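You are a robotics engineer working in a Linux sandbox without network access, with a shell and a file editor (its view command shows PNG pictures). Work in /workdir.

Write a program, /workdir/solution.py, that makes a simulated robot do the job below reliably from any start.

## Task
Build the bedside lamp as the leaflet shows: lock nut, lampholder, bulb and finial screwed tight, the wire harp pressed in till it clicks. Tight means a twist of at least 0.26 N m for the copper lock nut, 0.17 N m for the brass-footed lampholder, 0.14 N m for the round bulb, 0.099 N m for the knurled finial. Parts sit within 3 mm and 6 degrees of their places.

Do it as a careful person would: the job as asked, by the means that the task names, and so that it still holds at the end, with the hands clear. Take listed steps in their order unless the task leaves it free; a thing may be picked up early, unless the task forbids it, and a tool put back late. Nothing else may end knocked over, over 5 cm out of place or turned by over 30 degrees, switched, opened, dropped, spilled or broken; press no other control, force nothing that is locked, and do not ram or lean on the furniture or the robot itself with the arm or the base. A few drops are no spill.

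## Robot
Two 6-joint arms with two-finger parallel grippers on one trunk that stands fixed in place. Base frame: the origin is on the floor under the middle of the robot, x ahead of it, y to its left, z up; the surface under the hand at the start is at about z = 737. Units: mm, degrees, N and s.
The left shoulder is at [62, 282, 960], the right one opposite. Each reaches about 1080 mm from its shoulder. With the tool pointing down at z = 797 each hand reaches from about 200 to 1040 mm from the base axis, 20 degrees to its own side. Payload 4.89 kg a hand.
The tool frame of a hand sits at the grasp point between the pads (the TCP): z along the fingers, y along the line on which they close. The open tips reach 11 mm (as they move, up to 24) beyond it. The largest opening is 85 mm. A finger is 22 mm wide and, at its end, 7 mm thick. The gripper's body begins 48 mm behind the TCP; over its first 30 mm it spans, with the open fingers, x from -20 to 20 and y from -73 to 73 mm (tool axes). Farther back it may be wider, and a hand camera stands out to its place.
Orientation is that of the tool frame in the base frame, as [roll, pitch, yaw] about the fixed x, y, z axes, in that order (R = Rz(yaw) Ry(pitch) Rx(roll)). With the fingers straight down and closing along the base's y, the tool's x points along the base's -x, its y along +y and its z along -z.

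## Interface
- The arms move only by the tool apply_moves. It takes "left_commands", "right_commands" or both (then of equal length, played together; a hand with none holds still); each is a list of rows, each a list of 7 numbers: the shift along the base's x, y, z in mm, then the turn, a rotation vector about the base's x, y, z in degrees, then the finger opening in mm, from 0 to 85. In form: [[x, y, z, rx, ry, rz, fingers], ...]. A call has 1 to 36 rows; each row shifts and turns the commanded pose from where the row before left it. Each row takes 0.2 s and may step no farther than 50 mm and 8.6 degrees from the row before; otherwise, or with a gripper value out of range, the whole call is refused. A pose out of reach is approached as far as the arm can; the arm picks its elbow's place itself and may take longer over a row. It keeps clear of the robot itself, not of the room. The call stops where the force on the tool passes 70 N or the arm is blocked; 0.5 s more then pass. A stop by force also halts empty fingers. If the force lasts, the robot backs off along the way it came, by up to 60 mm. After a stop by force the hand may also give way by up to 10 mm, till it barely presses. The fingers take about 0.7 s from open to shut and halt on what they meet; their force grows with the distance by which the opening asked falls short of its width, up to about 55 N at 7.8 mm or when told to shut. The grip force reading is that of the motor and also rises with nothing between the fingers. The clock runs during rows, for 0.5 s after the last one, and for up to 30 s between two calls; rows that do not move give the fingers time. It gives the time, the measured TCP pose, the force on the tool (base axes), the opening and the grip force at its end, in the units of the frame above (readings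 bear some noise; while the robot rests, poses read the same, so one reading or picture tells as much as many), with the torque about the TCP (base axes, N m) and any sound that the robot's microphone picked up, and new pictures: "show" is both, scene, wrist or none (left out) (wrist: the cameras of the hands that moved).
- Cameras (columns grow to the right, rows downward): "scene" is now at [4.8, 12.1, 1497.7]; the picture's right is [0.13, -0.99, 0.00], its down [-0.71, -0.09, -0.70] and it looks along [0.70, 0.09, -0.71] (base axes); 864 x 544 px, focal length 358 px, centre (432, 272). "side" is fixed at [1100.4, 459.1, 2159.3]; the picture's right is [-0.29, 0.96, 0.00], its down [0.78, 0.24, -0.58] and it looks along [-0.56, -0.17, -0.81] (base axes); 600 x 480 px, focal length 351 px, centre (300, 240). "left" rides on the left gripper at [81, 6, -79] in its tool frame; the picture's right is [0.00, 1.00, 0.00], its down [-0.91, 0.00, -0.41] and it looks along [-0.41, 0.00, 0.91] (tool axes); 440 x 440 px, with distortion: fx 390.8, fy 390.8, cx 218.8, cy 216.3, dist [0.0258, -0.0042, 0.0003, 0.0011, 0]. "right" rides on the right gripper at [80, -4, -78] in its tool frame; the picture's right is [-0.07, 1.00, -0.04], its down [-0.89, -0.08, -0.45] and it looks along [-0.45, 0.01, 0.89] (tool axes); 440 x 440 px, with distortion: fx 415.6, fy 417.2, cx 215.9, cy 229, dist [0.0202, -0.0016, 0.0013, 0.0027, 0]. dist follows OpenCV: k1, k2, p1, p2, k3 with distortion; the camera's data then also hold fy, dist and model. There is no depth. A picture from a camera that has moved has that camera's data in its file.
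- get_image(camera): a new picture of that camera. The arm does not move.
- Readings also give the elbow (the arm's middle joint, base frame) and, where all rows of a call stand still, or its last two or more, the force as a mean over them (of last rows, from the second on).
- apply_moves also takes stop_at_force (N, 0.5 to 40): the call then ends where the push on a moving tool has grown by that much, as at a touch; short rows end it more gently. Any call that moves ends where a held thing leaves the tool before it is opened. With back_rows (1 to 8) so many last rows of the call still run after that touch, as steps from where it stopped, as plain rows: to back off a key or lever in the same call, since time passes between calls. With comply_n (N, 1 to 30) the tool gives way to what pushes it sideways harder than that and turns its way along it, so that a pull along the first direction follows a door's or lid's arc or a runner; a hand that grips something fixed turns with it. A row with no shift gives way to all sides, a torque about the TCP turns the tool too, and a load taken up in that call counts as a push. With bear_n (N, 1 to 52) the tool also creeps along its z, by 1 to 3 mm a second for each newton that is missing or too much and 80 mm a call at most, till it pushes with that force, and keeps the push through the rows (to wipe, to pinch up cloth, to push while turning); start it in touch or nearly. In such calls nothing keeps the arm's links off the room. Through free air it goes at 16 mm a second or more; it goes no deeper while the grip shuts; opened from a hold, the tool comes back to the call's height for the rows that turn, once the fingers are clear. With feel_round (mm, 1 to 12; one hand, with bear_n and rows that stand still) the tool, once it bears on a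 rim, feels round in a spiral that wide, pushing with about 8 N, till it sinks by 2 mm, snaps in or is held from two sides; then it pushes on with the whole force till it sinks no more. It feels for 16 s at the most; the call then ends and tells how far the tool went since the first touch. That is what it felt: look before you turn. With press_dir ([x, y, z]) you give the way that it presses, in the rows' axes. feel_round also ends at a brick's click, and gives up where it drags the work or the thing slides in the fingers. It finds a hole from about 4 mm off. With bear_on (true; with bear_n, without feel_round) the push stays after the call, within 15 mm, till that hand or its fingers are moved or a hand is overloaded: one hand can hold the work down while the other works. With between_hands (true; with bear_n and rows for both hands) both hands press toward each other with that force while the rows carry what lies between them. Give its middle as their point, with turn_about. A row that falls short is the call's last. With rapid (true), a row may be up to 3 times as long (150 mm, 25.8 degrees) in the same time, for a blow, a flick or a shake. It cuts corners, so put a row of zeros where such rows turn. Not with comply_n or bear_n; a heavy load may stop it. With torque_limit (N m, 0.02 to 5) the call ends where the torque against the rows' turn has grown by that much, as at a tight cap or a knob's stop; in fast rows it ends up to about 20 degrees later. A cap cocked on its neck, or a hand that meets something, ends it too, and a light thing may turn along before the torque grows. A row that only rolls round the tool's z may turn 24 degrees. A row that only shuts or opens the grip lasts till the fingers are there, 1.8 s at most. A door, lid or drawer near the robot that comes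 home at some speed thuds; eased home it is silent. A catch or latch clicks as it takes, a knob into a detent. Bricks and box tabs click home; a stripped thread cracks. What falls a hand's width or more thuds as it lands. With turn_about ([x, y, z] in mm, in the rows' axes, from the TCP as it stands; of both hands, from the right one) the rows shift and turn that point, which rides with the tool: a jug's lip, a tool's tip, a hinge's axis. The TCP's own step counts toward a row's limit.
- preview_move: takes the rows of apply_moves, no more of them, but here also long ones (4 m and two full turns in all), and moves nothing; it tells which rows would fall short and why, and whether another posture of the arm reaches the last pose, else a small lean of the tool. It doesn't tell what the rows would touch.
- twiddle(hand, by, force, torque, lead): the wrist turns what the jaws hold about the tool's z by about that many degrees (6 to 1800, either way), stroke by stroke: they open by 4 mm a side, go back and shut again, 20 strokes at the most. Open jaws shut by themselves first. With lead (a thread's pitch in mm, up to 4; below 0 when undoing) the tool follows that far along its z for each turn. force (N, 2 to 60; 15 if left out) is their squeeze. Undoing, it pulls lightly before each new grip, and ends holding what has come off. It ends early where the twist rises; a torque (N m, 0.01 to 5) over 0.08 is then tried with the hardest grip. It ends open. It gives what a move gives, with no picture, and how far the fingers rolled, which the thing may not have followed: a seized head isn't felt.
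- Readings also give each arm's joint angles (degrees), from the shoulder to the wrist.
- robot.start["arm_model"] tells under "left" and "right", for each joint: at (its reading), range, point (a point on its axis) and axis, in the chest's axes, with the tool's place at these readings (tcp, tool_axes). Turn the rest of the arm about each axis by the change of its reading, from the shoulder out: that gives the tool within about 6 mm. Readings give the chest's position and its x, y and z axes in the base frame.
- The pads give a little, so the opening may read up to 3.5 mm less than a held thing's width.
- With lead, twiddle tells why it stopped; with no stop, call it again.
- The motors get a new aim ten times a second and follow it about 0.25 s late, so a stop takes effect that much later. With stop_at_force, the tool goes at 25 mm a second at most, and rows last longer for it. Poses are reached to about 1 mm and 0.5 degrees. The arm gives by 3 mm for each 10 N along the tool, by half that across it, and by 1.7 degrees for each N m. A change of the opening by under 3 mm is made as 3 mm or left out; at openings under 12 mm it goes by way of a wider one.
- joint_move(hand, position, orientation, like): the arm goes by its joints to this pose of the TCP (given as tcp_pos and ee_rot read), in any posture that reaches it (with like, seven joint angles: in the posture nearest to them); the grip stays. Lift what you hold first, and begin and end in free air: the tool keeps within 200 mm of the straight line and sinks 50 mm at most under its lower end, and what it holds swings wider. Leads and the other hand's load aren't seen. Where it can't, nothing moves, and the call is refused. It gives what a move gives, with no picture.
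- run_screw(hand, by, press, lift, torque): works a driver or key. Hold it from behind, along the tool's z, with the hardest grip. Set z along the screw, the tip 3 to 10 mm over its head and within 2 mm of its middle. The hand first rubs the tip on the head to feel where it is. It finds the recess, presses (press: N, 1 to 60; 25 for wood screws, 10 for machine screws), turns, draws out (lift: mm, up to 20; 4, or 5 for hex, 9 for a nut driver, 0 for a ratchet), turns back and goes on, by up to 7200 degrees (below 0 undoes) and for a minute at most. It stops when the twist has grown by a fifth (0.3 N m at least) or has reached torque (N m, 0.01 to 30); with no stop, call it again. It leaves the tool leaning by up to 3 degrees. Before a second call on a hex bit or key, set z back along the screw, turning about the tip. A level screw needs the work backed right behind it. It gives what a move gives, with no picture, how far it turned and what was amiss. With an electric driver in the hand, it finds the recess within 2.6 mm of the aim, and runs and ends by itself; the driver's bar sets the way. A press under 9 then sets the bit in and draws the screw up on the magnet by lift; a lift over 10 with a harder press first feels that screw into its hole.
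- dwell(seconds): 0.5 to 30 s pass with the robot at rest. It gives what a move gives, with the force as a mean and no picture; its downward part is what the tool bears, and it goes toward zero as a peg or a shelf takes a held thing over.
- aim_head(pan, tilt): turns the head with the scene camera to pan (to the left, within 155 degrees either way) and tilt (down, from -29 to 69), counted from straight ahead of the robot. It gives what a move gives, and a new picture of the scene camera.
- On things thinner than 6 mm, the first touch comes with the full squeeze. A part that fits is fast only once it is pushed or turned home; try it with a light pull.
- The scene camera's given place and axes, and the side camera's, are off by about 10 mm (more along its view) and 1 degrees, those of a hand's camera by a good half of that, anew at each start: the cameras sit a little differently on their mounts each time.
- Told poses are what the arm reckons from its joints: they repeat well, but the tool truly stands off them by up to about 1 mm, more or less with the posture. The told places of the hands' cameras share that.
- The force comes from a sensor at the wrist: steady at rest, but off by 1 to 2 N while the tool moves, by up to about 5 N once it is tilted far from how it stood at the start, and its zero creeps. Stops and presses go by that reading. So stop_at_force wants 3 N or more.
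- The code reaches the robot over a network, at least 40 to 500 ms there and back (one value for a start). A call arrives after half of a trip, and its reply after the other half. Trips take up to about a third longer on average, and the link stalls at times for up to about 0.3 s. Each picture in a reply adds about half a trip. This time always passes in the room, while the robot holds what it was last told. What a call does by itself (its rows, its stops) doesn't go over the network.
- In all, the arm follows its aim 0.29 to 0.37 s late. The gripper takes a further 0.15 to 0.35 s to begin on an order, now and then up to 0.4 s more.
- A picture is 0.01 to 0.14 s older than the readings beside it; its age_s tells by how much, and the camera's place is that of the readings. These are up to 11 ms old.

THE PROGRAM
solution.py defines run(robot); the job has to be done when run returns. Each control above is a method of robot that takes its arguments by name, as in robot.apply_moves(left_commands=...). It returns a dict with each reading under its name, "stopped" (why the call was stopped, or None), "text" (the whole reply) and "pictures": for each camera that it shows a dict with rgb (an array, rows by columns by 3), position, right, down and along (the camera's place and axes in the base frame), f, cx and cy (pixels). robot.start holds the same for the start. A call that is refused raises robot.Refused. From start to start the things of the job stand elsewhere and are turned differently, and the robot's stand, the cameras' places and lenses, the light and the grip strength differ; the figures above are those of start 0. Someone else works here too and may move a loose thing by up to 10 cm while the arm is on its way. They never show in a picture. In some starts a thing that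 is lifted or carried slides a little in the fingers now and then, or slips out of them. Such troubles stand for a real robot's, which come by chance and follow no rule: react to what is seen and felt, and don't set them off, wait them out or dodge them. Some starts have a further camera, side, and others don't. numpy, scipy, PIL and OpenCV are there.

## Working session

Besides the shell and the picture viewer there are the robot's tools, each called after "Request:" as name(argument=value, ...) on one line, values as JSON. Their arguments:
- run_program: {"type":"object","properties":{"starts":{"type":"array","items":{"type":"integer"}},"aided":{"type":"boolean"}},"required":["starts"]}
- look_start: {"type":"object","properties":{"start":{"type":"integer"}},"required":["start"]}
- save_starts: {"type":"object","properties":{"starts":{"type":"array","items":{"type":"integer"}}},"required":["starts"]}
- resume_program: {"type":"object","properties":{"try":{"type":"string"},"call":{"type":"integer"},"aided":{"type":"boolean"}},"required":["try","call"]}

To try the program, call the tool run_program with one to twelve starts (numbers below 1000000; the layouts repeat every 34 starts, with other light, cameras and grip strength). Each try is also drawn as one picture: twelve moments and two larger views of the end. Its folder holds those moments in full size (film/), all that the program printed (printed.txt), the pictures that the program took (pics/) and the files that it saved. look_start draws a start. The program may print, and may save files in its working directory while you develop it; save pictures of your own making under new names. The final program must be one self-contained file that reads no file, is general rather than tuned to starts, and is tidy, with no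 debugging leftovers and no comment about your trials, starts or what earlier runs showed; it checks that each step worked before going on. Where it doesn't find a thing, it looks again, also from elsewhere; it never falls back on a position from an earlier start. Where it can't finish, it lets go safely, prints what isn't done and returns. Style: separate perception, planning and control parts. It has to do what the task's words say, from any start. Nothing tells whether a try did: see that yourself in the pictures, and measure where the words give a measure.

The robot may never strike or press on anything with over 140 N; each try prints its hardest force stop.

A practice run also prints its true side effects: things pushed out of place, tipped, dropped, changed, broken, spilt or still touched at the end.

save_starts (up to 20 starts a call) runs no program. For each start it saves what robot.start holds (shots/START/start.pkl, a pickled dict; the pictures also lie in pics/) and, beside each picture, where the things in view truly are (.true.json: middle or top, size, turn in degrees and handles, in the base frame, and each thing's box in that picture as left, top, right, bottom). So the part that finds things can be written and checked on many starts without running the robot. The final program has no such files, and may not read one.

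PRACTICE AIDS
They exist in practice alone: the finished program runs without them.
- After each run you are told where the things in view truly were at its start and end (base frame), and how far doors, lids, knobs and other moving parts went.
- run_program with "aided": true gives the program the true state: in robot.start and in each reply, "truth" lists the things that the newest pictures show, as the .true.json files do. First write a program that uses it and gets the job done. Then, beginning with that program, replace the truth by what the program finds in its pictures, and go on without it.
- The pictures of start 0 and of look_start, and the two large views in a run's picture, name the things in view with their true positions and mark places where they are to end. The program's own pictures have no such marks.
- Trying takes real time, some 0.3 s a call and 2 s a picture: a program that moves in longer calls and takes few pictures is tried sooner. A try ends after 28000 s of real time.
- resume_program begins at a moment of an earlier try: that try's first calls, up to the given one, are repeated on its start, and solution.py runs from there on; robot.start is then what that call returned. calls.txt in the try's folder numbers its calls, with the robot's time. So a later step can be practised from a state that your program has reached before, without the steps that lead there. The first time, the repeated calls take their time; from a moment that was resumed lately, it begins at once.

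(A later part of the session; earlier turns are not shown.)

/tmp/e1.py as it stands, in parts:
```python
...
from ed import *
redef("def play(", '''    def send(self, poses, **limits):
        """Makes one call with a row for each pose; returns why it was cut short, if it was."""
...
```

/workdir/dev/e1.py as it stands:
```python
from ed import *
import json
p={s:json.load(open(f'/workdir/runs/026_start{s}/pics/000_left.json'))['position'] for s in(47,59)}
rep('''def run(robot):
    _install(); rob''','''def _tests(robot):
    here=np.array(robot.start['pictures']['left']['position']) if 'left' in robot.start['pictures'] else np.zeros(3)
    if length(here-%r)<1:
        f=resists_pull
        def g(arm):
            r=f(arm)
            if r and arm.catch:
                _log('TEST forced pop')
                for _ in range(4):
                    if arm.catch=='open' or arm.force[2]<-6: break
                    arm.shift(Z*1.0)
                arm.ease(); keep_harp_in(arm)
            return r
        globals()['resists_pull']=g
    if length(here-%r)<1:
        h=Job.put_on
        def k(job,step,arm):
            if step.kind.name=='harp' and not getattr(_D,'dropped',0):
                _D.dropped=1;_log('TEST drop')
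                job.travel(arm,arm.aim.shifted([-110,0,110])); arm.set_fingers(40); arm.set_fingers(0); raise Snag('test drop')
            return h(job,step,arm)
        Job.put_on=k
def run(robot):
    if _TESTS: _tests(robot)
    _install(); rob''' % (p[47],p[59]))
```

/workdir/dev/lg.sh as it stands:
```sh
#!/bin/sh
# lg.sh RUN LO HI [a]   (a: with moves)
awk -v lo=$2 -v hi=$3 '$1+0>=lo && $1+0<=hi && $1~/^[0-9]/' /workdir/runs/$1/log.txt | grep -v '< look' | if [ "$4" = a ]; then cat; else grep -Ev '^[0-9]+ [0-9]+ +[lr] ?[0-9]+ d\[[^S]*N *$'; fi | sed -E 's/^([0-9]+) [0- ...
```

```bash
cd /workdir && cat dev/ed.py; sed -n 125,145p dev/hooks.py; grep -n "def play\|def send\|MOST_SLIPS" src/40_control.py
```

```text
import glob
def rep(old,new,count=1):
    hits=[f for f in sorted(glob.glob('/workdir/src/*.py'))+['/workdir/dev/hooks.py'] if old in open(f).read()]
    n=sum(open(f).read().count(old) for f in hits)
    if n!=count and count: print('!!! found',n,'times:',old[:90]); return
    for f in hits: s=open(f).read(); open(f,'w').write(s.replace(old,new))
def redef(start,new):
    "replace the def/class block that begins with this text"
    hits=[f for f in sorted(glob.glob('/workdir/src/*.py')) if '\n'+start in open(f).read()]
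    if len(hits)!=1 or open(hits[0]).read().count('\n'+start)!=1: print('!!! block',len(hits),start); return
    L=open(hits[0]).read().split('\n');i=next(k for k,l in enumerate(L) if l.startswith(start));ind=len(start)-len(start.lstrip());j=i+1
    while j<len(L) and (not L[j].strip() or len(L[j])-len(L[j].lstrip())>ind): j+=1
    if new:
        while not L[j-1].strip(): j-=1
    L[i:j]=new.strip('\n').split('\n') if new else []
    open(hits[0],'w').write('\n'.join(L))
        h=Job.put_on
        def k(job,step,arm):
            if step.kind.name=='harp' and not getattr(_D,'dropped',0):
                _D.dropped=1;_log('TEST drop')
                job.travel(arm,arm.aim.shifted([-110,0,110])); arm.set_fingers(40); arm.set_fingers(0); raise Snag('test drop')
            return h(job,step,arm)
        Job.put_on=k
def _watch(name,others):
    f=Arm.play
    def g(arm,path,**k):
        r=f(arm,path,**k)
        if arm.grasp and arm.grasp.held.kind.name==name and arm.load.pose.p[2]>880 and arm.load.pose.p[2]<925 and (k or path[-1].p[2]<arm.pose.p[2]-1):
            T=arm.robot.get_image(camera='scene').get('truth') or []
            _D.looks.append(dict(n=-1,hand=arm.hand,tool=arm.pose,opening=0,held=None,truth=T))
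            _log('WATCH',_cmp(arm.load),[(t['centre'],t.get('tilt'),t.get('yaw')) for t in T if _NAMES.get(t['name']) in others])
        return r
    Arm.play=g
def run(robot):
    if _TESTS=='1': _tests(robot)
    if _TESTS=='2': _watch('harp',('saddle',))
    _install(); rob=_Rob(robot); t0=_tm.time()
26:    MOST_SLIPS = 12
77:    def play(self, path, **limits):
```

```bash
cd /workdir && sed -i 's/redef("def play(", /redef("    def play(", /; /^rep("    MOST_ROWS/d' /tmp/e1.py && dev/py /tmp/e1.py && sed -n 72,112p src/40_control.py && python3 dev/build.py dev state=runs/038_start103/state0559_bulb.pk | grep -v "unused local"
```

```text
    def look(self):
        picture = self.robot.get_image(camera=self.hand)['pictures'][self.hand]
        return View(picture, self.camera, self.pose, self.opening, self.load)

    def send(self, poses, **limits):
        """Makes one call with a row for each pose; returns why it was cut short, if it was."""
        rows = []
        for pose in poses:
            step = np.round(np.r_[pose.p - self.aim.p, turn_vector(pose.R @ self.aim.R.T), self.fingers], 1)
            self.aim = Pose(self.aim.p + step[:3], turn(step[3:6]) @ self.aim.R)
            rows.append(step.tolist())
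        try:
            self.readings.update(self.robot.apply_moves(**{f'{self.hand}_commands': rows}, **limits))
        except self.robot.Refused as refusal:
            return f'a move was refused ({refusal})'
        self.listen()
        return self.readings['stopped'] or ('out of reach' in self.readings['text'] and 'out of reach')

    def play(self, path, **limits):
        """Steps through the poses; tells whether one of the limits stopped it.

        If the pads slip off a part that is not carried but sits on the lamp, they close again and the move goes on.
        """
        slips = 0
        while path:
            reason = self.send(path[:self.MOST_ROWS], **limits)
            if not reason:
                path = path[self.MOST_ROWS:]
                continue
            self.aim, slips = self.pose, slips + 1
            if 'asked' in reason and limits:
                return True
            slip = re.search(r'row (\d+).*left the tool', reason)
            if self.grasp or not slip or slips > self.MOST_SLIPS:
                raise (Bump if 'its limit' in reason or 'blocked' in reason else Snag)(reason)
            reached = np.argmin([Leg(self.aim, pose).steps(1, 1) for pose in path[:int(slip[1])]])
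            path = path[reached:]
        return False

    def rest(self):
resume at call 559
```

Request:
resume_program(try="038_start103", call=559, aided=true)

```text
start 103: the program ran to its end; ended at 1760 s after 307 calls; force stops 0; side effects: none; picture: runs/039_start103/film.png
truly, at the start (base frame, mm): round lamp foot middle [702.0, 97.0, 827.0], turned 20.0 degrees; brass foot cup middle [957.0, -176.0, 740.0], turned 145.0 degrees; maple barrel middle [639.0, 277.0, 748.0], turned 173.0 degrees; brass ring middle [975.0, -110.0, 738.0], turned 153.0 degrees; glazed ball middle [703.0, 241.0, 756.0], turned 162.0 degrees; brass ring middle [857.0, 26.0, 738.0], turned -90.0 degrees; walnut cone middle [730.0, -259.0, 747.0], turned 8.0 degrees; black neck sleeve middle [637.0, -200.0, 741.0], turned 56.0 degrees; harp saddle middle [800.0, -217.0, 742.0], turned 100.0 degrees; linen shade middle [916.0, 186.0, 781.0], turned 174.0 degrees; copper lock nut middle [866.0, 313.0, 739.0], turned 45.0 degrees; brass-footed lampholder middle [965.0, -1.0, 750.0], turned 136.0 degrees; round bulb middle [846.0, -81.0, 751.0], turned -20.0 degrees; wire harp middle [884.0, -151.0, 804.0], turned -93.0 degrees; knurled finial middle [761.0, -188.0, 742.0], turned 133.0 degrees; lantern pane middle [657.0, 475.0, 802.0], turned -93.0 degrees
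truly, at the end (base frame, mm): round lamp foot middle [704.0, 98.0, 827.0], turned 15.0 degrees; brass foot cup middle [703.0, 97.0, 762.0], turned 154.0 degrees; maple barrel middle [704.0, 98.0, 781.0], turned -161.0 degrees; brass ring middle [704.0, 98.0, 850.0], turned 100.0 degrees; glazed ball middle [704.0, 97.0, 824.0], turned -173.0 degrees; brass ring middle [704.0, 97.0, 799.0], turned -81.0 degrees; walnut cone middle [704.0, 98.0, 867.0], turned -13.0 degrees; black neck sleeve middle [704.0, 97.0, 886.0], turned 64.0 degrees; harp saddle middle [704.0, 97.0, 901.0], turned -157.0 degrees; linen shade middle [705.0, 96.0, 979.0], turned -42.0 degrees; brass-footed lampholder middle [704.0, 98.0, 934.0], turned -102.0 degrees; round bulb middle [704.0, 98.0, 971.0], turned 99.0 degrees; wire harp middle [704.0, 97.0, 962.0], turned 23.0 degrees; knurled finial middle [704.0, 97.0, 1034.0], turned -123.0 degrees; lantern pane middle [657.0, 475.0, 802.0], turned -93.0 degrees; copper roof middle [549.0, 457.0, 765.0], turned -89.0 degrees
The bulb is tight at 0.55 N m.
Snag: the harp did not click.
The finial is tight at 0.26 N m.
The lamp is built.
calls 866 clock 1760 cpu 39
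```

```bash
cd /workdir; for r in 101 106 107; do echo == $r; grep "SNAG\|heard\|=====" runs/038_start$r/log.txt | cut -c1-170; done
```

```text
== 101
63 146 > build =========== cup
97 210 > build =========== barrel
118 260 > build =========== ring
152 338 > build =========== ball
175 387 > build =========== ring
255 544 !!SNAG in enter the harp does not go in
265 560 > build =========== ring
296 624 > build =========== cone
316 668 > build =========== sleeve
335 711 > build =========== saddle
355 757 > build =========== nut
453 953 > build =========== lampholder
565 1152 > build =========== bulb
642 1306 > build =========== harp
685 1386  r 3 d[0.3 -0.2 -1.3 0 0 0] g0.0 -> [696.9 39.4 1014] F[1.1 0.7 9.1] Tz-0.18 w16.5 45.0N heard: snap
689 1392 > build =========== shade
712 1444 > build =========== finial
== 106
53 131 > build =========== cup
74 191 > build =========== barrel
95 247 > build =========== ring
115 298 > build =========== ball
179 424 > build =========== ring
212 510 > build =========== cone
249 593 > build =========== sleeve
270 646 > build =========== saddle
288 698 > build =========== nut
392 952 > build =========== lampholder
506 1208 > build =========== bulb
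523 1254 !!SNAG in put_on the bulb has not met its thread
538 1291 > build =========== bulb
634 1507 > build =========== harp
709 1669 !!SNAG in enter the harp does not go in
734 1726 > build =========== harp
767 1815  r 3 d[0.1 0.2 -1.3 0 0 0] g0.0 -> [745 158.2 1029.4] F[0.8 -1.2 12.8] Tz0.01 w16.8 60.7N heard: snap
771 1822 > build =========== shade
793 1882 > build =========== finial
== 107
49 116 > build =========== cup
69 169 > build =========== barrel
90 224 > build =========== ring
122 306 > build =========== ball
142 354 > build =========== ring
171 418 > build =========== cone
190 460 > build =========== sleeve
210 506 > build =========== saddle
228 558 > build =========== nut
325 762 > build =========== lampholder
442 1013 > build =========== bulb
552 1211 > build =========== harp
584 1287  r 3 d[0.3 -0.2 -1.3 0 0 0] g0.0 -> [720 79.9 1034.6] F[-1.5 2.4 8.8] Tz0.02 w16.8 59.7N heard: snap
588 1292 > build =========== shade
610 1349 > build =========== finial
678 1496 !!SNAG in screw_home the right hand has no free way
678 1496 !!SNAG in check_lamp the right hand has no free way
729 1583 > build =========== finial
```

```bash
cd /workdir && grep "SNAG\|heard\|=====\|left the tool" runs/039_start103/log.txt | cut -c1-150
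```

```text
559 0 > build =========== bulb
576 1189  l 1 d[0 0 0 0 0 0] g40.2 -> [703.3 97.7 999.4] F[-0.5 0.2 0.1] Tz-0.01 w50.4 0.0N STOP:row 1 (left held thing left the tool; the com
578 1192  l 3 d[0 0 0 0 0 0] g40.2 -> [703.3 97.6 1000] F[-0.7 0.2 0.2] Tz0.01 w50.0 0.1N STOP:row 3 (left held thing left the tool; the com
583 1200  l 1 d[0 0 0 0 0 0] g40.2 -> [703.2 97.8 999.6] F[-0.7 0.6 -0.1] Tz0.00 w46.1 1.4N STOP:row 1 (left held thing left the tool; the com
584 1202  l 1 d[0.1 -0.2 0.1 0.2 -0.2 -0.1] g40.2 -> [703.3 98 999.8] F[-0.4 0.4 -0.1] Tz-0.02 w50.4 0.0N STOP:row 1 (left held thing left the tool; t
589 1209  l 1 d[0 0 0 0 0 0] g40.2 -> [703.2 98.2 999.7] F[-0.3 0.8 0.1] Tz0.00 w43.6 2.1N STOP:row 1 (left held thing left the tool; the com
590 1211  l 1 d[0.1 -0.6 0 -0.2 -0.1 -0.1] g40.2 -> [702.9 97.2 999.9] F[-0.3 0.7 0.1] Tz0.00 w50.0 0.9N STOP:row 1 (left held thing left the tool; th
592 1214  l15 d[0 0 -2.6 0 0 -330] g40.2 torq0.08 -> [703.1 97.6 998.9] F[-1.8 0.9 0.1] Tz0.01 w43.2 14.9N STOP:row 5 (left held thing left the tool; 
623 1267 > build =========== harp
661 1344  r 3 d[0.1 0.1 -1.7 0 0 0] g0.0 -> [702.3 95.2 1027.5] F[1.5 -1.3 20.1] Tz0.02 w17.3 90.7N heard: snap
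662 1345  r 4 d[-0.4 -0.8 6.6 0 0 0] g0.0 -> [702.3 95 1028.2] F[1.9 0.1 9.3] Tz0.03 w17.3 91.0N heard: pop
662 1345 !!SNAG in press_till_click the harp did not click
684 1388 > build =========== harp
715 1458  r 3 d[0.1 0.1 -1.7 0 0 0] g0.0 -> [702.6 95.3 1027.8] F[1.9 1.1 10.4] Tz-0.01 w17.3 89.9N heard: snap
719 1463 > build =========== shade
741 1514 > build =========== finial
```

```bash
cd /workdir && W=170 dev/lg.sh 038_start107 664 684 a | cut -c1-170; sed -n 1,110p src/50_job.py
```

```text
664 r 4 d[-0.3 1.4 -0.1 0 0 -25] g11.9 -> [724.4 76.7 1055] F[0.8 1.1 3.3] Tz0.02 w16.3 27.7N 
665 r 3 d[0.2 0.2 0 0 0 0] g11.9 -> [724.4 76.7 1055] F[0.9 1.4 3.1] Tz0.03 w16.3 27.1N 
666 r 4 d[0.3 1.3 -0.1 0 0 -25] g11.9 -> [724.8 77.9 1054.8] F[1.2 1.5 3.7] Tz0.02 w16.3 27.5N 
667 r 3 d[0.2 0.3 0.1 0 0 0] g11.9 -> [724.8 78 1054.8] F[0.9 0.8 3.9] Tz0.03 w16.3 27.7N 
668 r 4 d[0.9 1.1 -0.1 0 0 -25] g11.9 -> [725.7 79 1054.8] F[0.5 0.1 3.4] Tz0.01 w16.3 27.3N 
669 r 3 d[0.1 0 0 0 0 0] g11.9 -> [725.7 79 1054.8] F[1.1 -0.2 3.5] Tz0.00 w16.3 27.5N 
670 r 4 d[1.3 0.6 -0.1 0 0 -25] g11.9 -> [726.8 79.3 1054.7] F[0.4 0 3.8] Tz0.00 w16.3 27.5N 
670 > resists_pull 
671 r 3 d[0.1 0.1 1.3 0 0 0] g11.9 -> [726.9 79.6 1054.7] F[0.6 -1.9 1.1] Tz0.00 w16.3 27.4N 
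672 r 3 d[0.1 -0.3 0.2 0 0 0] g11.9 -> [727.3 79.3 1054.7] F[-2.3 -0.3 0.5] Tz0.00 w16.3 27.4N 
673 r 3 d[-0.4 0 0 0 0 0] g11.9 -> [727.1 79.3 1054.7] F[-0.7 0.2 0.2] Tz0.01 w16.3 27.5N 
674 r 3 d[0 0 1.3 0 0 0] g11.9 -> [727.2 79.3 1054.7] F[-1.7 -0.1 -5.4] Tz0.02 w16.3 27.8N 
675 r 3 d[-0.3 -0.1 -2.2 0 0 0] g11.9 -> [727.1 79.2 1054.7] F[-0.8 0.1 -0.6] Tz0.01 w16.3 27.3N 
675 < resists_pull True
675 < start_thread None
676 r 1 d[0 0 0 0 0 0] g27.9 -> [727.1 79.3 1054.7] F[-0.3 0.4 0.1] Tz0.01 w27.6 0.1N 
677 r 5 d[0 0 10 0 0 0] g27.9 -> [726.4 79.7 1064.1] F[-0.2 0 -0.2] Tz-0.01 w27.6 0.2N 
678 < find_on_lamp 0.23 over seat 4.5 finial mid[727.5 76 1041.7] tilt0.0 dir22 ERR[0.5 -1 -0.3] Ttilt0 Tyaw140.0
678 > screw_home 
678 !!SNAG in screw_home the right hand has no free way
678 > check_lamp 
678 !!SNAG in check_lamp the right hand has no free way
678 > sweep 
679 r 1 d[0 0 0 0 0 0] g85.0 -> [726.4 79.6 1064.1] F[-0.5 0.1 0.2] Tz0.00 w85.2 0.1N 
680 r21 d[-61.8 -45.7 6.8 6.8 10.4 96.9] g85.0 -> [664.7 33.4 1071.5] F[0.2 0.9 -0.1] Tz0.03 w85.2 0.1N 
681 r 2 d[0.3 1.6 -0.5 -0.2 -0.2 -0.2] g85.0 -> [664.8 35.6 1070.4] F[-0.5 0.2 0.3] Tz0.01 w85.2 0.2N 
683 r 7 d[25 -145 0 0 1 -30] g85.0 -> [690.1 -109.9 1071.2] F[-0.2 0.2 0.1] Tz-0.01 w85.2 0.1N 


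# ======================================================================================
# The job
# ======================================================================================

ATTEMPTS = 12  # at each step
BUMPS = 1  # how often an arm may run into something before the job is given up
SEARCH_ORDER = ('shade', 'harp', 'cup', 'barrel', 'ball', 'cone', 'nut', 'ring', 'bulb', 'lampholder', 'saddle',
                'sleeve', 'finial')  # the most telling first, so that they are not taken for others


class Job:
    def __init__(self, robot):
        readings = dict(robot.start)
        self.arms = {hand: Arm(robot, readings, hand) for hand in SIDES}
        self.scene = Scene()
        self.steps = list(STEPS)  # those still to do
        self.fast = False  # whether the lamp has been felt or heard to hold it
        self.at_lamp = False  # whether the lamp has been worked on since it was last checked
        self.last_seen = None  # where a part was when it went missing
        self.harp_home = None
        self.bumps = 0

    # ---- Moving about

    def travel(self, arm, goal, opening=None):
        """Takes the arm to a pose, after the other has made way unless it holds something."""
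        other = self.arms[other_hand(arm.hand)]
        if not other.grasp and length(other.pose.p - parking(other.hand).p) > 10:
            self.drive(other, parking(other.hand))
        self.drive(arm, goal, opening)

    def drive(self, arm, goal, opening=None):
        other = self.arms[other_hand(arm.hand)]
        legs = plan_route(Terrain(self.scene), arm.hand, arm.aim, goal, opening or arm.opening,
                          arm.grasp and arm.grasp.held, posture(other.hand, other.pose, slack=180).spheres)
        if not legs:
            raise Snag(f'the {arm.hand} hand has no free way')
        if opening and abs(opening - arm.fingers) > 2:
            if len(legs) > 1 and legs[0].plumb:
                arm.follow([legs.pop(0)])
            arm.set_fingers(opening)
        arm.follow(legs, 0.75 if arm.grasp else 1)
        if arm.grasp and not arm.holds(arm.grasp):
            raise Snag(f'the {arm.grasp.held.kind.name} has slipped')

    def rise(self, arm):
        """Lifts the hand straight up to where it can look at what is under it."""
        rises = [rise for rise in range(15, HOVER + 1, 10) if posture(arm.hand, arm.pose.shifted(Z * rise), 3)]
        arm.follow([Leg(arm.aim, arm.aim.shifted(Z * max(rises, default=10)))], 0.5)

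    def look_from(self, hand, poses):
        views = []
        for pose in poses:
            self.travel(self.arms[hand], pose, WIDE_OPEN)
            views.append(self.arms[hand].look())
        return views

    def look_at(self, target, distance, tilts=(-15, 10, 35), count=2):
        hand = nearer_hand(target)
        return self.look_from(hand, plan_looks(self.scene, hand, target, distance, tilts, count, self.missing()))

    def sweep(self):
        """Pictures of the whole kit."""
        top = max((thing.points[:, 2].max() for thing in self.scene.things(self.scene.leaflet)), default=0)
        height = max(self.scene.table + 310, top + 40)
        return [view for hand in ('right', 'left') for view in self.look_from(hand, survey_poses(hand, height))]

    # ---- Finding things

    def survey(self):
        """Calibrates the cameras and finds the table, the fixtures, the lamp's foot and the parts."""
        scene = self.scene = Scene()
        views = self.sweep()
        by_camera = {arm.camera: [view for view in views if view.camera is arm.camera] for arm in self.arms.values()}
        spots = np.vstack([calibrate(*pair) for pair in by_camera.items()])
        for pair in by_camera.items():
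            balance(*pair)
        scene.leaflet = find_leaflet(spots, scene.table)
        search = Search(views, scene.things())
        score, scene.lamp = search.find(KINDS['foot'], scene, (0,), Freedom((15, 15, 10), scale=0.04))
        if score < LIKELY:
            raise Snag("the lamp's foot is not to be seen")
        scene.table, scene.scale = scene.lamp.pose.p[2], scene.lamp.scale
        search.claim(scene.lamp)
        score, scene.block = search.find(KINDS['block'], scene, (0,))
        if score < LIKELY:
            raise Snag("the harp's block is not to be seen")
        search.claim(scene.block)
        doubtful = [scene.loose.index(thing) for thing in self.collect(search, fallen=False)]
        scene.refine(by_camera)
        scene.surroundings = Terrain.around(scene.bench)
        self.restock([scene.loose[i] for i in doubtful])

    def missing(self):
        """The kinds of the parts that are still needed and whose place is not known."""
        known = [*self.scene.loose, self.scene.mounted, *(arm.load for arm in self.arms.values())]
        lacking = Counter(step.kind for step in self.steps) - Counter(thing.kind for thing in known if thing)
        return sorted(lacking.elements(), key=lambda kind: SEARCH_ORDER.index(kind.name))

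    def collect(self, search, fallen):
        """Adds the missing parts that the search finds to the scene, the sure ones first; returns the others."""
        scene, doubtful = self.scene, []
        for least in (SURE, LIKELY):
            for kind in self.missing():
                score, thing = harp_in(scene.block, search.sight) if kind.name == 'harp' else (0, None)
                if score < LIKELY:
                    score, thing = search.find(kind, scene, kind.rests + kind.fallen * fallen)
                if score > least:
```

```bash
cd /workdir && sed -n 1,150p src/30_planning.py
```

```text
# ======================================================================================
# Planning
# ======================================================================================

FINGER_ROOM = 11  # by how much the fingers open beyond a part's width
HOVER = 45  # how far above a grasp the hand stops to look
WORKING_REACH = 765  # from a shoulder, within which a hand can point straight down over the whole lamp
MOST_SKEW = 8  # of the fingers to a part that is to lie in them as planned
ROLL_LIMIT = 165  # how far the wrist is rolled either way


def parking(hand):
    return Pose(shoulder(hand) + [420, 40 * SIDES[hand], 130], tool_axes(0))


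def nearer_hand(point):
    return min(SIDES, key=lambda hand: length(point - shoulder(hand)))


def other_hand(hand):
    return next(name for name in SIDES if name != hand)


def reach_of(spots):
    """Distances of spots from the nearer and from the farther shoulder."""
    return np.sort([length(spots[..., :2] - shoulder(hand)[:2]) for hand in SIDES], axis=0)


def gap_between(spheres, others):
    return (cdist(spheres[:, :3], others[:, :3]) - spheres[:, 3:] - others[:, 3]).min()


class Terrain:
    """A height map of the table. A hand that is clear of it can also come and go straight up."""

    CELL, ORIGIN, SIZE = 2.0, np.array([350.0, -650.0]), np.array([500, 750])
    MARGINS = (2, 4, 8, 14, 22, WRIST_RADIUS + 6, FOREARM_RADIUS + 7)  # the grades of clearance
    ROOMY = 3  # the grade wanted on the way

    def __init__(self, scene, *without):
        self.table, self.waiting_arm = scene.table, scene.waiting_arm
        heights = np.full(self.SIZE, -1e3, 'f') if scene.surroundings is None else scene.surroundings.copy()
        for thing in filter(None, [*scene.things(*without), scene.mounted]):
            np.maximum.at(heights, self.cells(thing.points), thing.points[:, 2].astype('f'))
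        maps = []
        for inner, margin in zip((0, *self.MARGINS), self.MARGINS):
            size = 2 * round((margin - inner) / self.CELL) + 1
            heights = cv2.dilate(heights, cv2.getStructuringElement(cv2.MORPH_ELLIPSE, (size, size)))
            maps.append(heights + margin - 1.5)
        self.maps = np.dstack(maps)

    @classmethod
    def around(cls, bench):
        """The heights that are kept free for the neighbours' things."""
        spots = np.indices(cls.SIZE).transpose(1, 2, 0) * cls.CELL + cls.ORIGIN
        heights = neighbours_height(*((spots - bench.p[:2]) @ bench.R[:2, :2]).transpose(2, 0, 1))
        return np.where(heights > 0, heights + bench.p[2], -1e3).astype('f')

    def cells(self, points):
        return tuple(np.clip(((points[:, :2] - self.ORIGIN) / self.CELL).astype(int), 0, self.SIZE - 1).T)

    @cached_property
    def _distances(self):
        return cv2.distanceTransform((self.maps[..., 0] < 0).astype(np.uint8), cv2.DIST_L2, 5) * self.CELL

    def room(self, spots):
        """The distance from each spot to the nearest thing."""
        return self._distances[self.cells(spots)]

    def grade(self, points):
        """How many of the margins all these points keep."""
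        return (self.maps[self.cells(points)] < points[:, 2:]).all(0).sum()

    def arm_touches(self, stance):
        """Whether the wrist or the forearm comes too near to anything."""
        return any(links[:, 2].min() < self.table + self.MARGINS[k] or self.grade(links) <= len(self.MARGINS) + k
                   for links, k in ((stance.wrist, -2), (stance.forearm, -1)))

    def meets_waiting_arm(self, stance):
        return self.waiting_arm and gap_between(stance.spheres, self.waiting_arm.spheres) < 50

    def clearance(self, stance, opening):
        """The grade of a hand's clearance, up to 5; 0 if it or its arm touches."""
        fingers, body = stance.tool(finger_points(round(opening))), stance.tool(HAND_POINTS)
        if min(fingers[:, 2].min(), body[:, 2].min() - 2.5) < self.table or self.arm_touches(stance):
            return 0
        return max(min(self.grade(fingers), self.grade(body) - 1, 5), 0)

    def crowding(self, stance, outline):
        """How often the arm and these points of its hand come within the narrow margins."""
        points = stance.tool(outline)
        crowded = self.maps[self.cells(points)][:, :self.ROOMY] > points[:, 2:]
        return crowded.sum() + (points[:, 2] < self.table + 5).sum() + self.arm_touches(stance)

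    def cost(self, hand, tool, opening, rise=HOVER + 10):
        """How awkward it is to work at this pose and to come to it from above; infinite if it can't be done."""
        stance = posture(hand, tool)
        above = stance and posture(hand, tool.shifted(Z * rise))
        grade = above and self.clearance(stance, opening)
        if not grade or self.meets_waiting_arm(above):
            return np.inf
        joints = np.array([stance.joints, above.joints])
        spare = np.minimum(joints - JOINT_RANGE[:, 0], JOINT_RANGE[:, 1] - joints).min(0)
        return (40, 18, 7, 2, 0)[grade - 1] + np.maximum(14 - spare, 0).sum() + 0.02 * abs(stance.joints[5])


def free_to_rise(hand, tool, table):
    """Whether the arm is long enough to lift the tool straight up over the loose parts."""
    return bool(posture(hand, Pose(np.r_[tool.p[:2], max(tool.p[2], table + 210)], tool.R)))


def way_points(hand, start, goal, table):
    """Poses by which a way from the start to the goal may lead."""
    poses = [parking(hand).shifted([90, -SIDES[hand] * inward, rise]) for inward, rise in ((50, 0), (220, 70))]
    for pose, other in ((start, goal), (goal, start)):
        poses += [pose.shifted(Z * rise) for rise in (20, 45, 80, 120, 160, 200, 250, 320, 390)
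                  if pose.p[2] + rise < table + 500]
        inward = unit((shoulder(hand) * [1, 0.3, 1] - pose.p) * [1, 1, 0])
        poses += [Pose(np.r_[(pose.p + inward * back)[:2], table + height], axes)
                  for back, height in ((-60, 260), (25, 150), (70, 220), (70, 350), (140, 280), (200, 400))
                  for axes in (pose.R, tool_axes(tool_yaw(pose)))]
        if not free_to_rise(hand, pose, table):
            poses += [pose.shifted(turn(Z * yaw) @ inward * way + Z * rise)
                      for yaw in (-85, -55, 55, 85) for way, rise in ((70, 0), (130, 30))]
        poses.append(Pose(np.r_[(pose.p + other.p)[:2] / 2, max(pose.p[2], other.p[2])], pose.R))
    return [pose for pose in poses if posture(hand, pose)]


def plan_route(terrain, hand, start, goal, opening, load, other_arm, roomy=True):
    """The legs of a short way between two poses that keeps clear of everything, or None.

    The load is given in the tool's frame, the other arm as spheres. Where it can, the way also keeps
    above parts that may have been moved unseen.
    """
    cargo = load.points[::max(1, len(load.points) // 500)] if load else np.zeros((1, 3))
    outline = np.vstack([cargo, finger_points(round(opening)), HAND_POINTS])

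    def clear(stance):
        carried = stance.tool(cargo)
        grade = min(terrain.clearance(stance, opening), terrain.grade(carried) - 1)
        return grade >= terrain.ROOMY and carried[:, 2].min() > terrain.table + 70

    def squeezes_through(leg, stances):
        """Whether the leg is cramped only while it draws away from the start or nears the goal."""
        crowding = np.array([terrain.crowding(stance, outline) for stance in stances])
        widest = crowding.argmin()
        leaving, arriving = np.diff(crowding[:widest + 1]), np.diff(crowding[widest:])
        return (crowding[widest] == 0 and (leaving <= 0).all() and (arriving >= 0).all()
```

```bash
cd /workdir && W=170 dev/lg.sh 039_start103 652 668 a | grep -v "< look\|> travel" | cut -c1-160;  W=170 dev/lg.sh 039_start103 709 718 a | grep -v "< look\|> travel" | cut -c1-160
```

```text
652 r 3 d[0 0 -1.4 0 0 0] g0.0 -> [702.2 95.5 1031.5] F[1.3 0.5 0.2] Tz0.01 w17.3 91.4N 
653 r 3 d[0 0 -1.4 0 0 0] g0.0 -> [702.1 95 1029.5] F[1 0.2 0] Tz0.00 w17.3 90.5N 
654 r 3 d[0 0 -1.4 0 0 0] g0.0 -> [702.2 95.1 1028.5] F[0.9 0.6 0.7] Tz0.00 w17.3 90.6N 
655 r 3 d[0 0 -1.4 0 0 0] g0.0 -> [702.2 95 1028.3] F[1.1 0.9 2.5] Tz0.01 w17.3 90.9N 
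656 r 3 d[0 0 -1.4 0 0 0] g0.0 -> [702.1 95 1028.2] F[1.1 0.7 6.5] Tz0.00 w17.3 90.9N 
657 r 3 d[0.1 0.1 -1.7 0 0 0] g0.0 -> [702.1 94.9 1028.2] F[1.2 0.8 8.3] Tz0.01 w17.3 91.1N 
658 r 3 d[0.1 0.1 -1.7 0 0 0] g0.0 -> [702 94.8 1028] F[1.3 0.7 11.3] Tz0.02 w17.3 90.8N 
659 r 3 d[0.2 0.1 -1.7 0 0 0] g0.0 -> [702.5 95.2 1028] F[-1.1 -1 14] Tz-0.01 w17.3 90.5N 
660 r 3 d[-0.1 0 -1.6 0 0 0] g0.0 -> [702.2 95 1027.9] F[1 0.5 17] Tz0.02 w17.3 90.7N 
661 r 3 d[0.1 0.1 -1.7 0 0 0] g0.0 -> [702.3 95.2 1027.5] F[1.5 -1.3 20.1] Tz0.02 w17.3 90.7N heard: snap
662 r 4 d[-0.4 -0.8 6.6 0 0 0] g0.0 -> [702.3 95 1028.2] F[1.9 0.1 9.3] Tz0.03 w17.3 91.0N heard: pop
662 !!SNAG in press_till_click the harp did not click
662 > put_back 
663 r 3 d[0 0 0 0 0 0] g0.0 -> [702.3 95 1028.2] F[2 0.1 9.6] Tz0.03 w17.3 90.2N 
664 r13 d[0 0 12 0 0 0] g0.0 stop4 -> [702 94.6 1036.2] F[1.2 0.5 -0.6] Tz-0.01 w17.3 90.8N 
665 r36 d[183.1 -243.1 -112.4 -1 0.5 -116.7] g0.0 -> [885.4 -148.8 923] F[0.5 0.5 0.7] Tz0.00 w17.3 90.9N 
666 r 3 d[0 0 -15 0 0 0] g0.0 -> [885.6 -147.8 908.2] F[0.7 -0.3 0.8] Tz-0.02 w17.3 90.6N 
667 r 2 d[-0.2 -1 0.4 0.4 0.1 -0.1] g0.0 -> [885.4 -149.2 908.1] F[1 -0.3 0.2] Tz-0.03 w17.3 90.5N 
668 < track harp backing 0.63 hue 0.78 moved[-0.1 0 -0.1] turned[-0.2 0.2 -0.3]
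668 < locate_held backing 0.63 moved[-0.1 0 -0.1] turned[-0.2 0.2 -0.3]
668 < sight_load harp mid[884.6 -152.4 844.6] tilt1.1 dir-93 ERR[-0.4 -1.4 1.6] Ttilt1 Tyaw-93.0
668 > enter [882.8 -152.2 766] ax[1.3 0.1 57.3] yaw-93.5
709 r 3 d[0 0 -1.4 0 0 0] g0.0 -> [703 95.1 1032] F[1.6 0.4 -0.2] Tz0.03 w17.3 90.7N 
710 r 3 d[0 0 -1.4 0 0 0] g0.0 -> [702.7 94.9 1030.6] F[1.4 0.2 -0.5] Tz0.03 w17.3 90.6N 
711 r 3 d[0 0 -1.4 0 0 0] g0.0 -> [702.7 94.9 1029.2] F[1.5 0.5 1.3] Tz0.02 w17.3 90.5N 
712 r 3 d[0 0 -1.4 0 0 0] g0.0 -> [702.6 94.8 1029.1] F[1.6 0.6 2.7] Tz0.02 w17.3 90.5N 
713 r 3 d[0 0 -1.4 0 0 0] g0.0 -> [702.5 94.8 1028.9] F[1.7 0.5 6.3] Tz0.03 w17.3 90.5N 
714 r 3 d[0.1 0.1 -1.7 0 0 0] g0.0 -> [702.3 94.7 1028.8] F[1.8 0.6 7.8] Tz0.03 w17.3 89.9N 
715 r 3 d[0.1 0.1 -1.7 0 0 0] g0.0 -> [702.6 95.3 1027.8] F[1.9 1.1 10.4] Tz-0.01 w17.3 89.9N heard: snap
716 r 3 d[-0.1 -0.2 3.4 0 0 0] g0.0 -> [702.6 95.3 1027.8] F[1.7 1 5.1] Tz-0.01 w17.3 90.9N 
716 < press_till_click None
717 r 1 d[0 0 0 0 0 0] g29.1 -> [702.6 95.3 1027.8] F[0.7 0.7 0.3] Tz0.00 w29.5 0.0N 
718 r 7 d[0 0 45 0 0 0] g29.1 -> [702.5 95.2 1070.5] F[1.4 0.2 -0.7] Tz0.00 w29.5 0.1N 
```

```bash
cd /workdir && W=170 dev/lg.sh 038_start101 203 264 a | grep -v "< look\|> travel" | cut -c1-150 | awk 'NR<22 || NR>58'; 
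```

```text
203 < track harp backing 0.77 hue 0.80 moved[-0.1 0.1 2.6] turned[-1.1 -1 -1.8]
203 < locate_held backing 0.77 moved[0.5 0.1 2] turned[-1.1 -0.7 -1.9]
203 < sight_load harp mid[905.1 -134.8 835.5] tilt1.5 dir-91 ERR[-0.9 1.2 0.5] Ttilt2 Tyaw-91.0
203 > enter [902.9 -133.3 762.6] ax[1.2 -0.2 57.3] yaw-92.6
204 l 3 d[0 0 0 0 0 0] g0.0 -> [901 -124 895.7] F[-0.6 -0.7 0.1] Tz0.19 w16.5 44.7N 
205 l 3 d[-0.2 0.9 -7.2 0.8 -0.2 -2.1] g0.0 -> [901.2 -123.2 888.8] F[0.2 -0.1 0.8] Tz0.09 w16.5 45.0N 
206 l11 d[0 0 -9 0 0 0] g0.0 stop4 -> [900.9 -123 885.8] F[0.2 -0.2 2.1] Tz0.09 w16.5 44.3N STOP:row 8 (left touch
207 l 3 d[0 0 3 0 0 0] g0.0 -> [901 -122.9 888.9] F[0.3 0.1 -0.3] Tz0.05 w16.5 44.2N 
208 l 2 d[1 -0.4 -0.1 0.1 -0.3 0.2] g0.0 -> [901.9 -123.9 888.6] F[-0.4 0.5 0] Tz0.11 w16.5 45.2N 
209 l11 d[0 0 -9 0 0 0] g0.0 stop4 -> [902 -123.7 885.7] F[-0.4 -0.1 1.1] Tz0.16 w16.5 44.9N STOP:row 8 (left touch
210 l 3 d[0 0 3 0 0 0] g0.0 -> [902.3 -123.7 888.7] F[0.3 -0.4 -0.1] Tz0.08 w16.5 44.3N 
211 l 2 d[-0.9 1.7 0 0.3 0.2 -0.4] g0.0 -> [901.1 -121.6 888.8] F[0.7 -1.4 0] Tz0.09 w16.5 44.6N 
212 l11 d[0 0 -9 0 0 0] g0.0 stop4 -> [900.9 -121.4 886.1] F[0.2 -0.7 1.4] Tz0.12 w16.5 44.5N STOP:row 7 (left touch
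213 l 3 d[0 0 3 0 0 0] g0.0 -> [900.9 -121.8 889.2] F[0.8 -0.9 0] Tz0.06 w16.5 44.9N 
214 l 2 d[-1.4 -0.6 -0.4 -0.1 0.2 0.2] g0.0 -> [899.9 -122.8 889] F[0.7 -0.5 0] Tz0.05 w16.5 44.7N 
215 l11 d[0 0 -9 0 0 0] g0.0 stop4 -> [899.8 -122.5 886.2] F[0.5 -0.9 1.1] Tz0.11 w16.5 44.9N STOP:row 8 (left touch
216 l 3 d[0 0 3 0 0 0] g0.0 -> [899.8 -122.3 889.3] F[0 0 0.4] Tz0.08 w16.5 44.2N 
217 l 2 d[-1.1 -0.9 -0.5 -0.1 -0.3 0.1] g0.0 -> [898.5 -123.6 888.6] F[-0.4 -0.4 0.8] Tz0.14 w16.5 44.9N 
218 l11 d[0 0 -9 0 0 0] g0.0 stop4 -> [898.8 -123.2 885.9] F[0 -0.4 1.5] Tz0.13 w16.5 44.9N STOP:row 8 (left touch
219 l 3 d[0 0 3 0 0 0] g0.0 -> [898.6 -123.4 888.8] F[0.4 -0.5 0.1] Tz0.08 w16.5 44.8N 
220 l 2 d[0.7 -1.5 -0.2 -0.1 0.2 0.2] g0.0 -> [898.6 -125.3 888.5] F[-0.2 -0.1 0.5] Tz0.11 w16.5 44.6N 
256 l 3 d[0 0 0 0 0 0] g0.0 -> [903.5 -125.1 888.6] F[0.1 -0.2 0.1] Tz0.09 w16.5 44.8N 
257 l 5 d[-3.2 1.6 8.9 0.2 0 0.3] g0.0 -> [900.2 -123.8 897.5] F[0.4 -0.4 0.1] Tz0.07 w16.5 44.8N 
258 < track harp backing 0.77 hue 0.80 moved[-1 -0 1.2] turned[-0.5 -0.2 -0.4]
258 < locate_held backing 0.78 moved[-0 -0.1 0] turned[-0.7 -0.1 -0.7]
258 < sight_load harp mid[904.1 -134.3 837.4] tilt1.1 dir-91 ERR[-0.9 1.7 1.4] Ttilt1 Tyaw-92.0
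258 > enter [902.9 -133.3 762.6] ax[1.2 -0.2 57.3] yaw-92.6
259 l 3 d[0 0 0 0 0 0] g0.0 -> [900.2 -123.8 897.5] F[0.2 -0.4 0.1] Tz0.08 w16.5 44.7N 
260 l 3 d[0.3 0.2 -9.3 0 0.1 -1] g0.0 -> [900.2 -123.7 888.2] F[0.8 -0.5 0.3] Tz0.04 w16.5 44.8N 
261 l11 d[0 0 -9 0 0 0] g0.0 stop4 -> [900.2 -123.8 879.1] F[1 -0.5 -0.2] Tz0.11 w16.5 44.2N 
261 < enter at [0 -0.8 -6.3]
262 l12 d[0 0 -21.2 0 0 0] g0.0 stop4 -> [900.3 -123.5 859.9] F[-0.2 -1 1.8] Tz0.11 w16.5 44.3N STOP:row 12 (left touch
262 < lower True over -0.5
263 l 1 d[0 0 0 0 0 0] g28.0 -> [900.3 -123.4 859.8] F[-0.3 -0.8 1.4] Tz0.17 w28.0 0.1N 
264 l 7 d[0 0 45 0 0 0] g28.0 -> [900.5 -123.4 904.9] F[-0.4 -0.9 0.5] Tz0.16 w28.0 0.1N 
```

```bash
cd /workdir && W=170 dev/lg.sh 038_start106 515 538 a | grep -v "< look\|> travel" | cut -c1-150; echo; W=170 dev/lg.sh 038_start106 634 668 a | grep -v "< look\|> travel" | cut -c1-150 | grep "<\|STOP"
```

```text
516 l 6 d[-3.9 71.4 0 0 0 0] g37.6 -> [758.1 214.7 1038] F[-2 0.4 -0.5] Tz0.08 w40.4 15.8N 
517 < track bulb backing 0.48 hue 0.91 moved[0.4 -0.3 0.7] turned[0 0 0]
517 < locate_held backing 0.57 moved[-0.9 -0.4 1.8] turned[-0 -0 -0]
517 < sight_load bulb mid[753.5 212.3 1012.7] tilt0.2 dir-74 ERR[0.5 -0.7 -7.3] Ttilt1 Tyaw9.0
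517 < track foot backing 0.52 hue 0.69 moved[0.3 -0 -0.1] turned[0 0 0]
517 < locate_lamp 0.52 moved[0.3 -0 -0.1] foot mid[747.8 164.3 849.4] tilt0.0 dir30 ERR[-0.2 -0.7 15.4] Ttilt0 Tyaw38.0
518 l 5 d[-6 -48.2 0.8 0 -0.1 0] g37.6 -> [752.3 166.6 1038.5] F[-2.2 1.2 -0.5] Tz0.12 w40.4 16.2N 
518 > enter [747.8 164.3 956] ax[0 0 57.3] yaw-74.8
519 l 3 d[0 0 0 0 0 0] g37.6 -> [752.4 166.7 1038.6] F[-2.2 1.1 -0.5] Tz0.11 w40.4 16.9N 
520 l 5 d[0 0 -20.5 0 0 0] g37.6 -> [752.4 166.6 1018] F[-2.1 0.8 -0.2] Tz0.09 w40.4 16.1N 
521 l10 d[0 0 -8 0 0 0] g37.6 stop4 -> [752.2 166.6 1009.9] F[-2.3 0.9 -0.5] Tz0.12 w40.4 16.4N 
521 < enter at [-0.3 0.1 -4.8]
522 l 9 d[0 0 -7.7 0 0 0] g37.6 stop4 -> [752.8 166.5 1002.1] F[-2 0.8 -0.1] Tz0.11 w40.4 16.1N 
522 < lower False over -2.6
523 l 5 d[0 0 -4 0 0 0] g37.6 stop4 -> [752.6 166.6 997.9] F[-2.2 0.8 0.2] Tz0.14 w40.4 16.3N 
523 !!SNAG in put_on the bulb has not met its thread
523 > put_back 
524 l 3 d[0 0 0 0 0 0] g37.6 -> [752.6 166.6 997.9] F[-1.9 0.9 0.2] Tz0.13 w40.4 16.1N 
525 l13 d[0 0 12 0 0 0] g37.6 stop4 -> [752.6 166.5 1010.1] F[-2.3 0.6 -0.8] Tz0.06 w40.4 16.3N 
525 > set_down 
526 l31 d[-114.2 -321.9 -204.3 -9.3 -65.8 -63.2] g37.6 -> [638.3 -155.1 805.9] F[-0.4 -0.7 -1.5] Tz0.11 w40.4 16.0N 
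527 < track bulb backing 0.64 hue 0.47 moved[1.6 0.1 -4.7] turned[0 -0 0]
527 < locate_held backing 0.65 moved[-0 0.1 -3] turned[0 -0 0]
527 < sight_load bulb mid[653.5 -168 794.5] tilt70.1 dir141 ERR[3.5 -3 -0.5] Ttilt70 Tyaw-76.0
528 l 3 d[1.4 -1.2 -7 0 0 0] g37.6 -> [639.2 -156.4 799.2] F[-0.4 0.1 -1.5] Tz0.04 w40.4 16.4N 
529 l15 d[0 0 -29 0 0 0] g37.6 stop4 -> [639.6 -156.5 771.5] F[-0.2 -0.2 -0.2] Tz0.06 w40.4 16.1N STOP:row 15 (left touch
530 l 1 d[0 0 0 0 0 0] g53.6 -> [639.6 -156.5 771.6] F[-0.6 -0.1 -1.1] Tz0.07 w53.2 0.1N 
531 l 7 d[0 0 45 0 0 0] g53.6 -> [639.2 -156.4 815.9] F[-0.7 -0.3 -1.5] Tz0.09 w53.2 0.1N 
531 > check_lamp 
532 l 1 d[0 0 0 0 0 0] g85.0 -> [639.3 -156.4 815.9] F[-0.7 -0.2 -1.5] Tz0.09 w85.2 0.0N 
533 l15 d[32.6 348.9 318.2 8 12.7 18.8] g85.0 -> [671.9 192.2 1134.6] F[-0.1 -0.7 -0.6] Tz0.06 w85.2 0.0N 
535 l 8 d[29.8 38.3 0 0 0 -35] g85.0 -> [702.4 230.8 1134.6] F[-1.1 -0.5 -0.7] Tz0.09 w85.2 0.1N 
537 l12 d[-32.3 -86.8 0 0 0 70] g85.0 -> [669.8 144.1 1135] F[0.9 -0.1 -0.4] Tz0.07 w85.2 0.1N 
538 < track foot backing 0.56 hue 0.68 moved[-0.2 0.3 0.1] turned[0 0 0]
538 < locate_lamp 0.56 moved[-0.2 0.3 0.1] foot mid[747.6 164.5 849.5] tilt0.0 dir30 ERR[-0.4 -0.5 15.5] Ttilt0 Tyaw38.0
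538 < turn_to_saddle 30.2 -> 26.7 true [27.0]
538 < find_on_lamp None
538 > build =========== bulb

634 < find_on_lamp 0.49 over seat 0.7 bulb mid[747.5 165.4 972.2] tilt0.0 dir27 ERR[0.5 0.4 -0.8] Ttilt0 Tyaw-20.0
642 < track foot backing 0.55 hue 0.73 moved[-0.2 -0.1 0.6] turned[0 0 0]
642 < locate_lamp 0.55 moved[-0.2 -0.1 0.6] foot mid[747.4 165.2 874.3] tilt0.0 dir27 ERR[0.4 0.2 40.3] Ttilt0 Tyaw36.0
642 < turn_to_saddle 26.7 -> 24.5 true [24.0]
642 < plan_part right harp tool [896.4 -83.5 878] ax[24.1 -27.8 -43.9] yaw130.9 lean41 cost6 held[78.3 -0 103.3] goal None
646 < track harp backing 0.76 hue 0.89 moved[0.2 0.3 -0.4] turned[-0 -0 0.1]
646 < sight_resting harp mid[900.8 -89.4 812.7] tilt1.3 dir-94 ERR[-0.2 -0.4 0.7] Ttilt1 Tyaw-94.0
654 < track harp backing 0.70 hue 0.84 moved[0.2 -0.2 0.3] turned[-0.3 0.4 -1.2]
654 < locate_held backing 0.70 moved[0.2 -0.2 0.3] turned[-0.3 0.6 -1.2]
654 < sight_load harp mid[700.9 155.8 1094.4] tilt1.2 dir25 ERR[-0.1 -0.2 1.4] Ttilt1 Tyaw25.0
654 < track foot backing 0.77 hue 0.95 moved[0.4 -0.2 0.4] turned[0 0 0]
654 < locate_lamp 0.77 moved[0.4 -0.2 0.4] foot mid[747.8 165.1 874.6] tilt0.0 dir25 ERR[0.8 0.1 40.6] Ttilt0 Tyaw36.0
657 < track harp backing 0.71 hue 0.89 moved[0.2 0.6 0.3] turned[-0.1 -0.3 0]
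657 < locate_held backing 0.73 moved[0.1 0.6 0.5] turned[0 0 0.2]
657 < sight_load harp mid[748.9 165.5 984.6] tilt0.4 dir24 ERR[-0.1 0.5 0.6] Ttilt1 Tyaw25.0
657 < track foot backing 0.61 hue 0.46 moved[-0.5 -0.2 0.1] turned[0 0 0]
657 < locate_lamp 0.61 moved[-0.5 -0.2 0.1] foot mid[747.3 164.8 874.8] tilt0.0 dir25 ERR[0.3 -0.2 40.8] Ttilt0 Tyaw36.0
660 r10 d[0 0 -8 0 0 0] g0.0 stop4 -> [745.4 156.5 1043] F[1.9 0.7 0.2] Tz0.10 w16.8 60.1N STOP:row 8 (right touch
663 r10 d[0 0 -8 0 0 0] g0.0 stop4 -> [746.3 156.6 1042.9] F[1.4 0.3 0.4] Tz0.05 w16.8 61.0N STOP:row 8 (right touch
666 r10 d[0 0 -8 0 0 0] g0.0 stop4 -> [745.4 157.8 1042.2] F[1.7 0.7 0.3] Tz0.06 w16.8 60.9N STOP:row 9 (right touch
```

```bash
cd /workdir && W=170 dev/lg.sh 038_start106 669 709 a | grep "STOP" | cut -c1-110 | awk '{print $1,$8,$9,$10,$11,$12,$13,$14}'; W=170 dev/lg.sh 038_start106 734 762 a | grep -v "< look\|> travel" | cut -c1-150 | grep "<\|STOP" | grep -v track; grep -h "< enter at" -B0 runs/03[3478]_*/log.txt | wc -l; grep -n "HARP\|SADDLE" src/10_models.py | head -20
```

```text
669 0] g0.0 stop4 -> [744.1 157.4 1042.1]
672 0] g0.0 stop4 -> [743.1 156.2 1042.9]
675 0] g0.0 stop4 -> [743.1 155.5 1042.8]
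678 0] g0.0 stop4 -> [745.9 154.4 1042.8]
681 0] g0.0 stop4 -> [747.5 156.2 1042.8]
684 0] g0.0 stop4 -> [747.5 159.1 1042.8]
687 0] g0.0 stop4 -> [745.5 159 1042.4]
690 0] g0.0 stop4 -> [743.7 159.9 1042.8]
693 0] g0.0 stop4 -> [741.4 157.9 1042.9]
696 0] g0.0 stop4 -> [741.4 156.3 1042.8]
699 0] g0.0 stop4 -> [742.2 154.7 1042.9]
702 0] g0.0 stop4 -> [743.4 153.5 1042.9]
705 0] g0.0 stop4 -> [746 153.8 1042.9]
708 0] g0.0 stop4 -> [746.8 154 1042.8]
734 < locate_lamp 0.58 moved[0 0.6 -0.1] foot mid[747.3 165.4 874.7] tilt0.0 dir25 ERR[0.3 0.4 40.7] Ttilt0 Tyaw36.0
734 < turn_to_saddle 24.5 -> 24.5 true [24.0]
734 < find_on_lamp None
740 < locate_lamp 0.59 moved[0.1 -0.2 -0.4] foot mid[747.4 165.2 874.3] tilt0.0 dir24 ERR[0.4 0.2 40.3] Ttilt0 Tyaw36.0
740 < turn_to_saddle 24.5 -> 24.6 true [24.0]
740 < plan_part right harp tool [897.5 -84.1 877.4] ax[24 -28 -43.9] yaw130.6 lean41 cost6 held[77.9 -0 103.6] goal None
743 < sight_resting harp mid[901.5 -90.4 812.3] tilt1.3 dir-94 ERR[0.5 -0.4 0.3] Ttilt2 Tyaw-94.0
751 < locate_held backing 0.67 moved[-0.1 -0.2 0] turned[-1.2 0.6 -2.2]
751 < sight_load harp mid[700.4 155.5 1094.1] tilt1.1 dir27 ERR[0.4 0.5 1.1] Ttilt1 Tyaw28.0
751 < locate_lamp 0.74 moved[0.3 0.1 0.1] foot mid[747.7 165.3 874.4] tilt0.0 dir25 ERR[0.7 0.3 40.4] Ttilt0 Tyaw36.0
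754 < locate_held backing 0.71 moved[0.4 0.1 0.1] turned[-0.2 -0.1 -0.6]
754 < sight_load harp mid[748 165.1 984.8] tilt0.3 dir25 ERR[0 0.1 0.8] Ttilt0 Tyaw25.0
754 < locate_lamp 0.60 moved[-0.1 -0.4 0.1] foot mid[747.6 164.9 874.6] tilt0.0 dir25 ERR[0.6 -0.1 40.6] Ttilt0 Tyaw36.0
757 < enter at [0.1 0.5 -4.8]
853
108:SADDLE_SEAT, SOCKET_X, SOCKET_TOP = 162, 36, 16
109:HARP_HUB, HARP_TOP = 124.5, 135
122:SADDLE = Shape(tube(BORE, 10.4, 0, 9, 'steel'), box((8, -6.3, 0), (42.2, 6.3, 2.8), 'steel'),
130:HARP_BOW = ((SOCKET_X, 0), (35.7, 26), (42, 64), (34.9, 97.7), (29.2, 104.9), (9, 119.3))
131:HARP = Shape(tube(0, 9, 115.3, HARP_HUB, 'brass', sides=20), tube(0, 2.8, HARP_HUB, HARP_TOP, 'brass', sides=12),
132:             *(piece for side in (-1, 1) for piece in wire([(side * x, 0, z) for x, z in HARP_BOW], 1.9, 'brass')))
138:HARP_IN_BLOCK = (-30.5, 0, 4)
192:    Kind('saddle', SADDLE, [waist(20, 0, 9, leeway=16),
199:    Kind('harp', HARP, [waist(18, 115.3, HARP_HUB), waist(5.6, HARP_HUB, HARP_TOP, cost=25)], fallen=(86, 100, 72),
232:    ('saddle', SADDLE_SEAT),
236:    ('harp', 165.4, SADDLE_SEAT + SOCKET_TOP),
```

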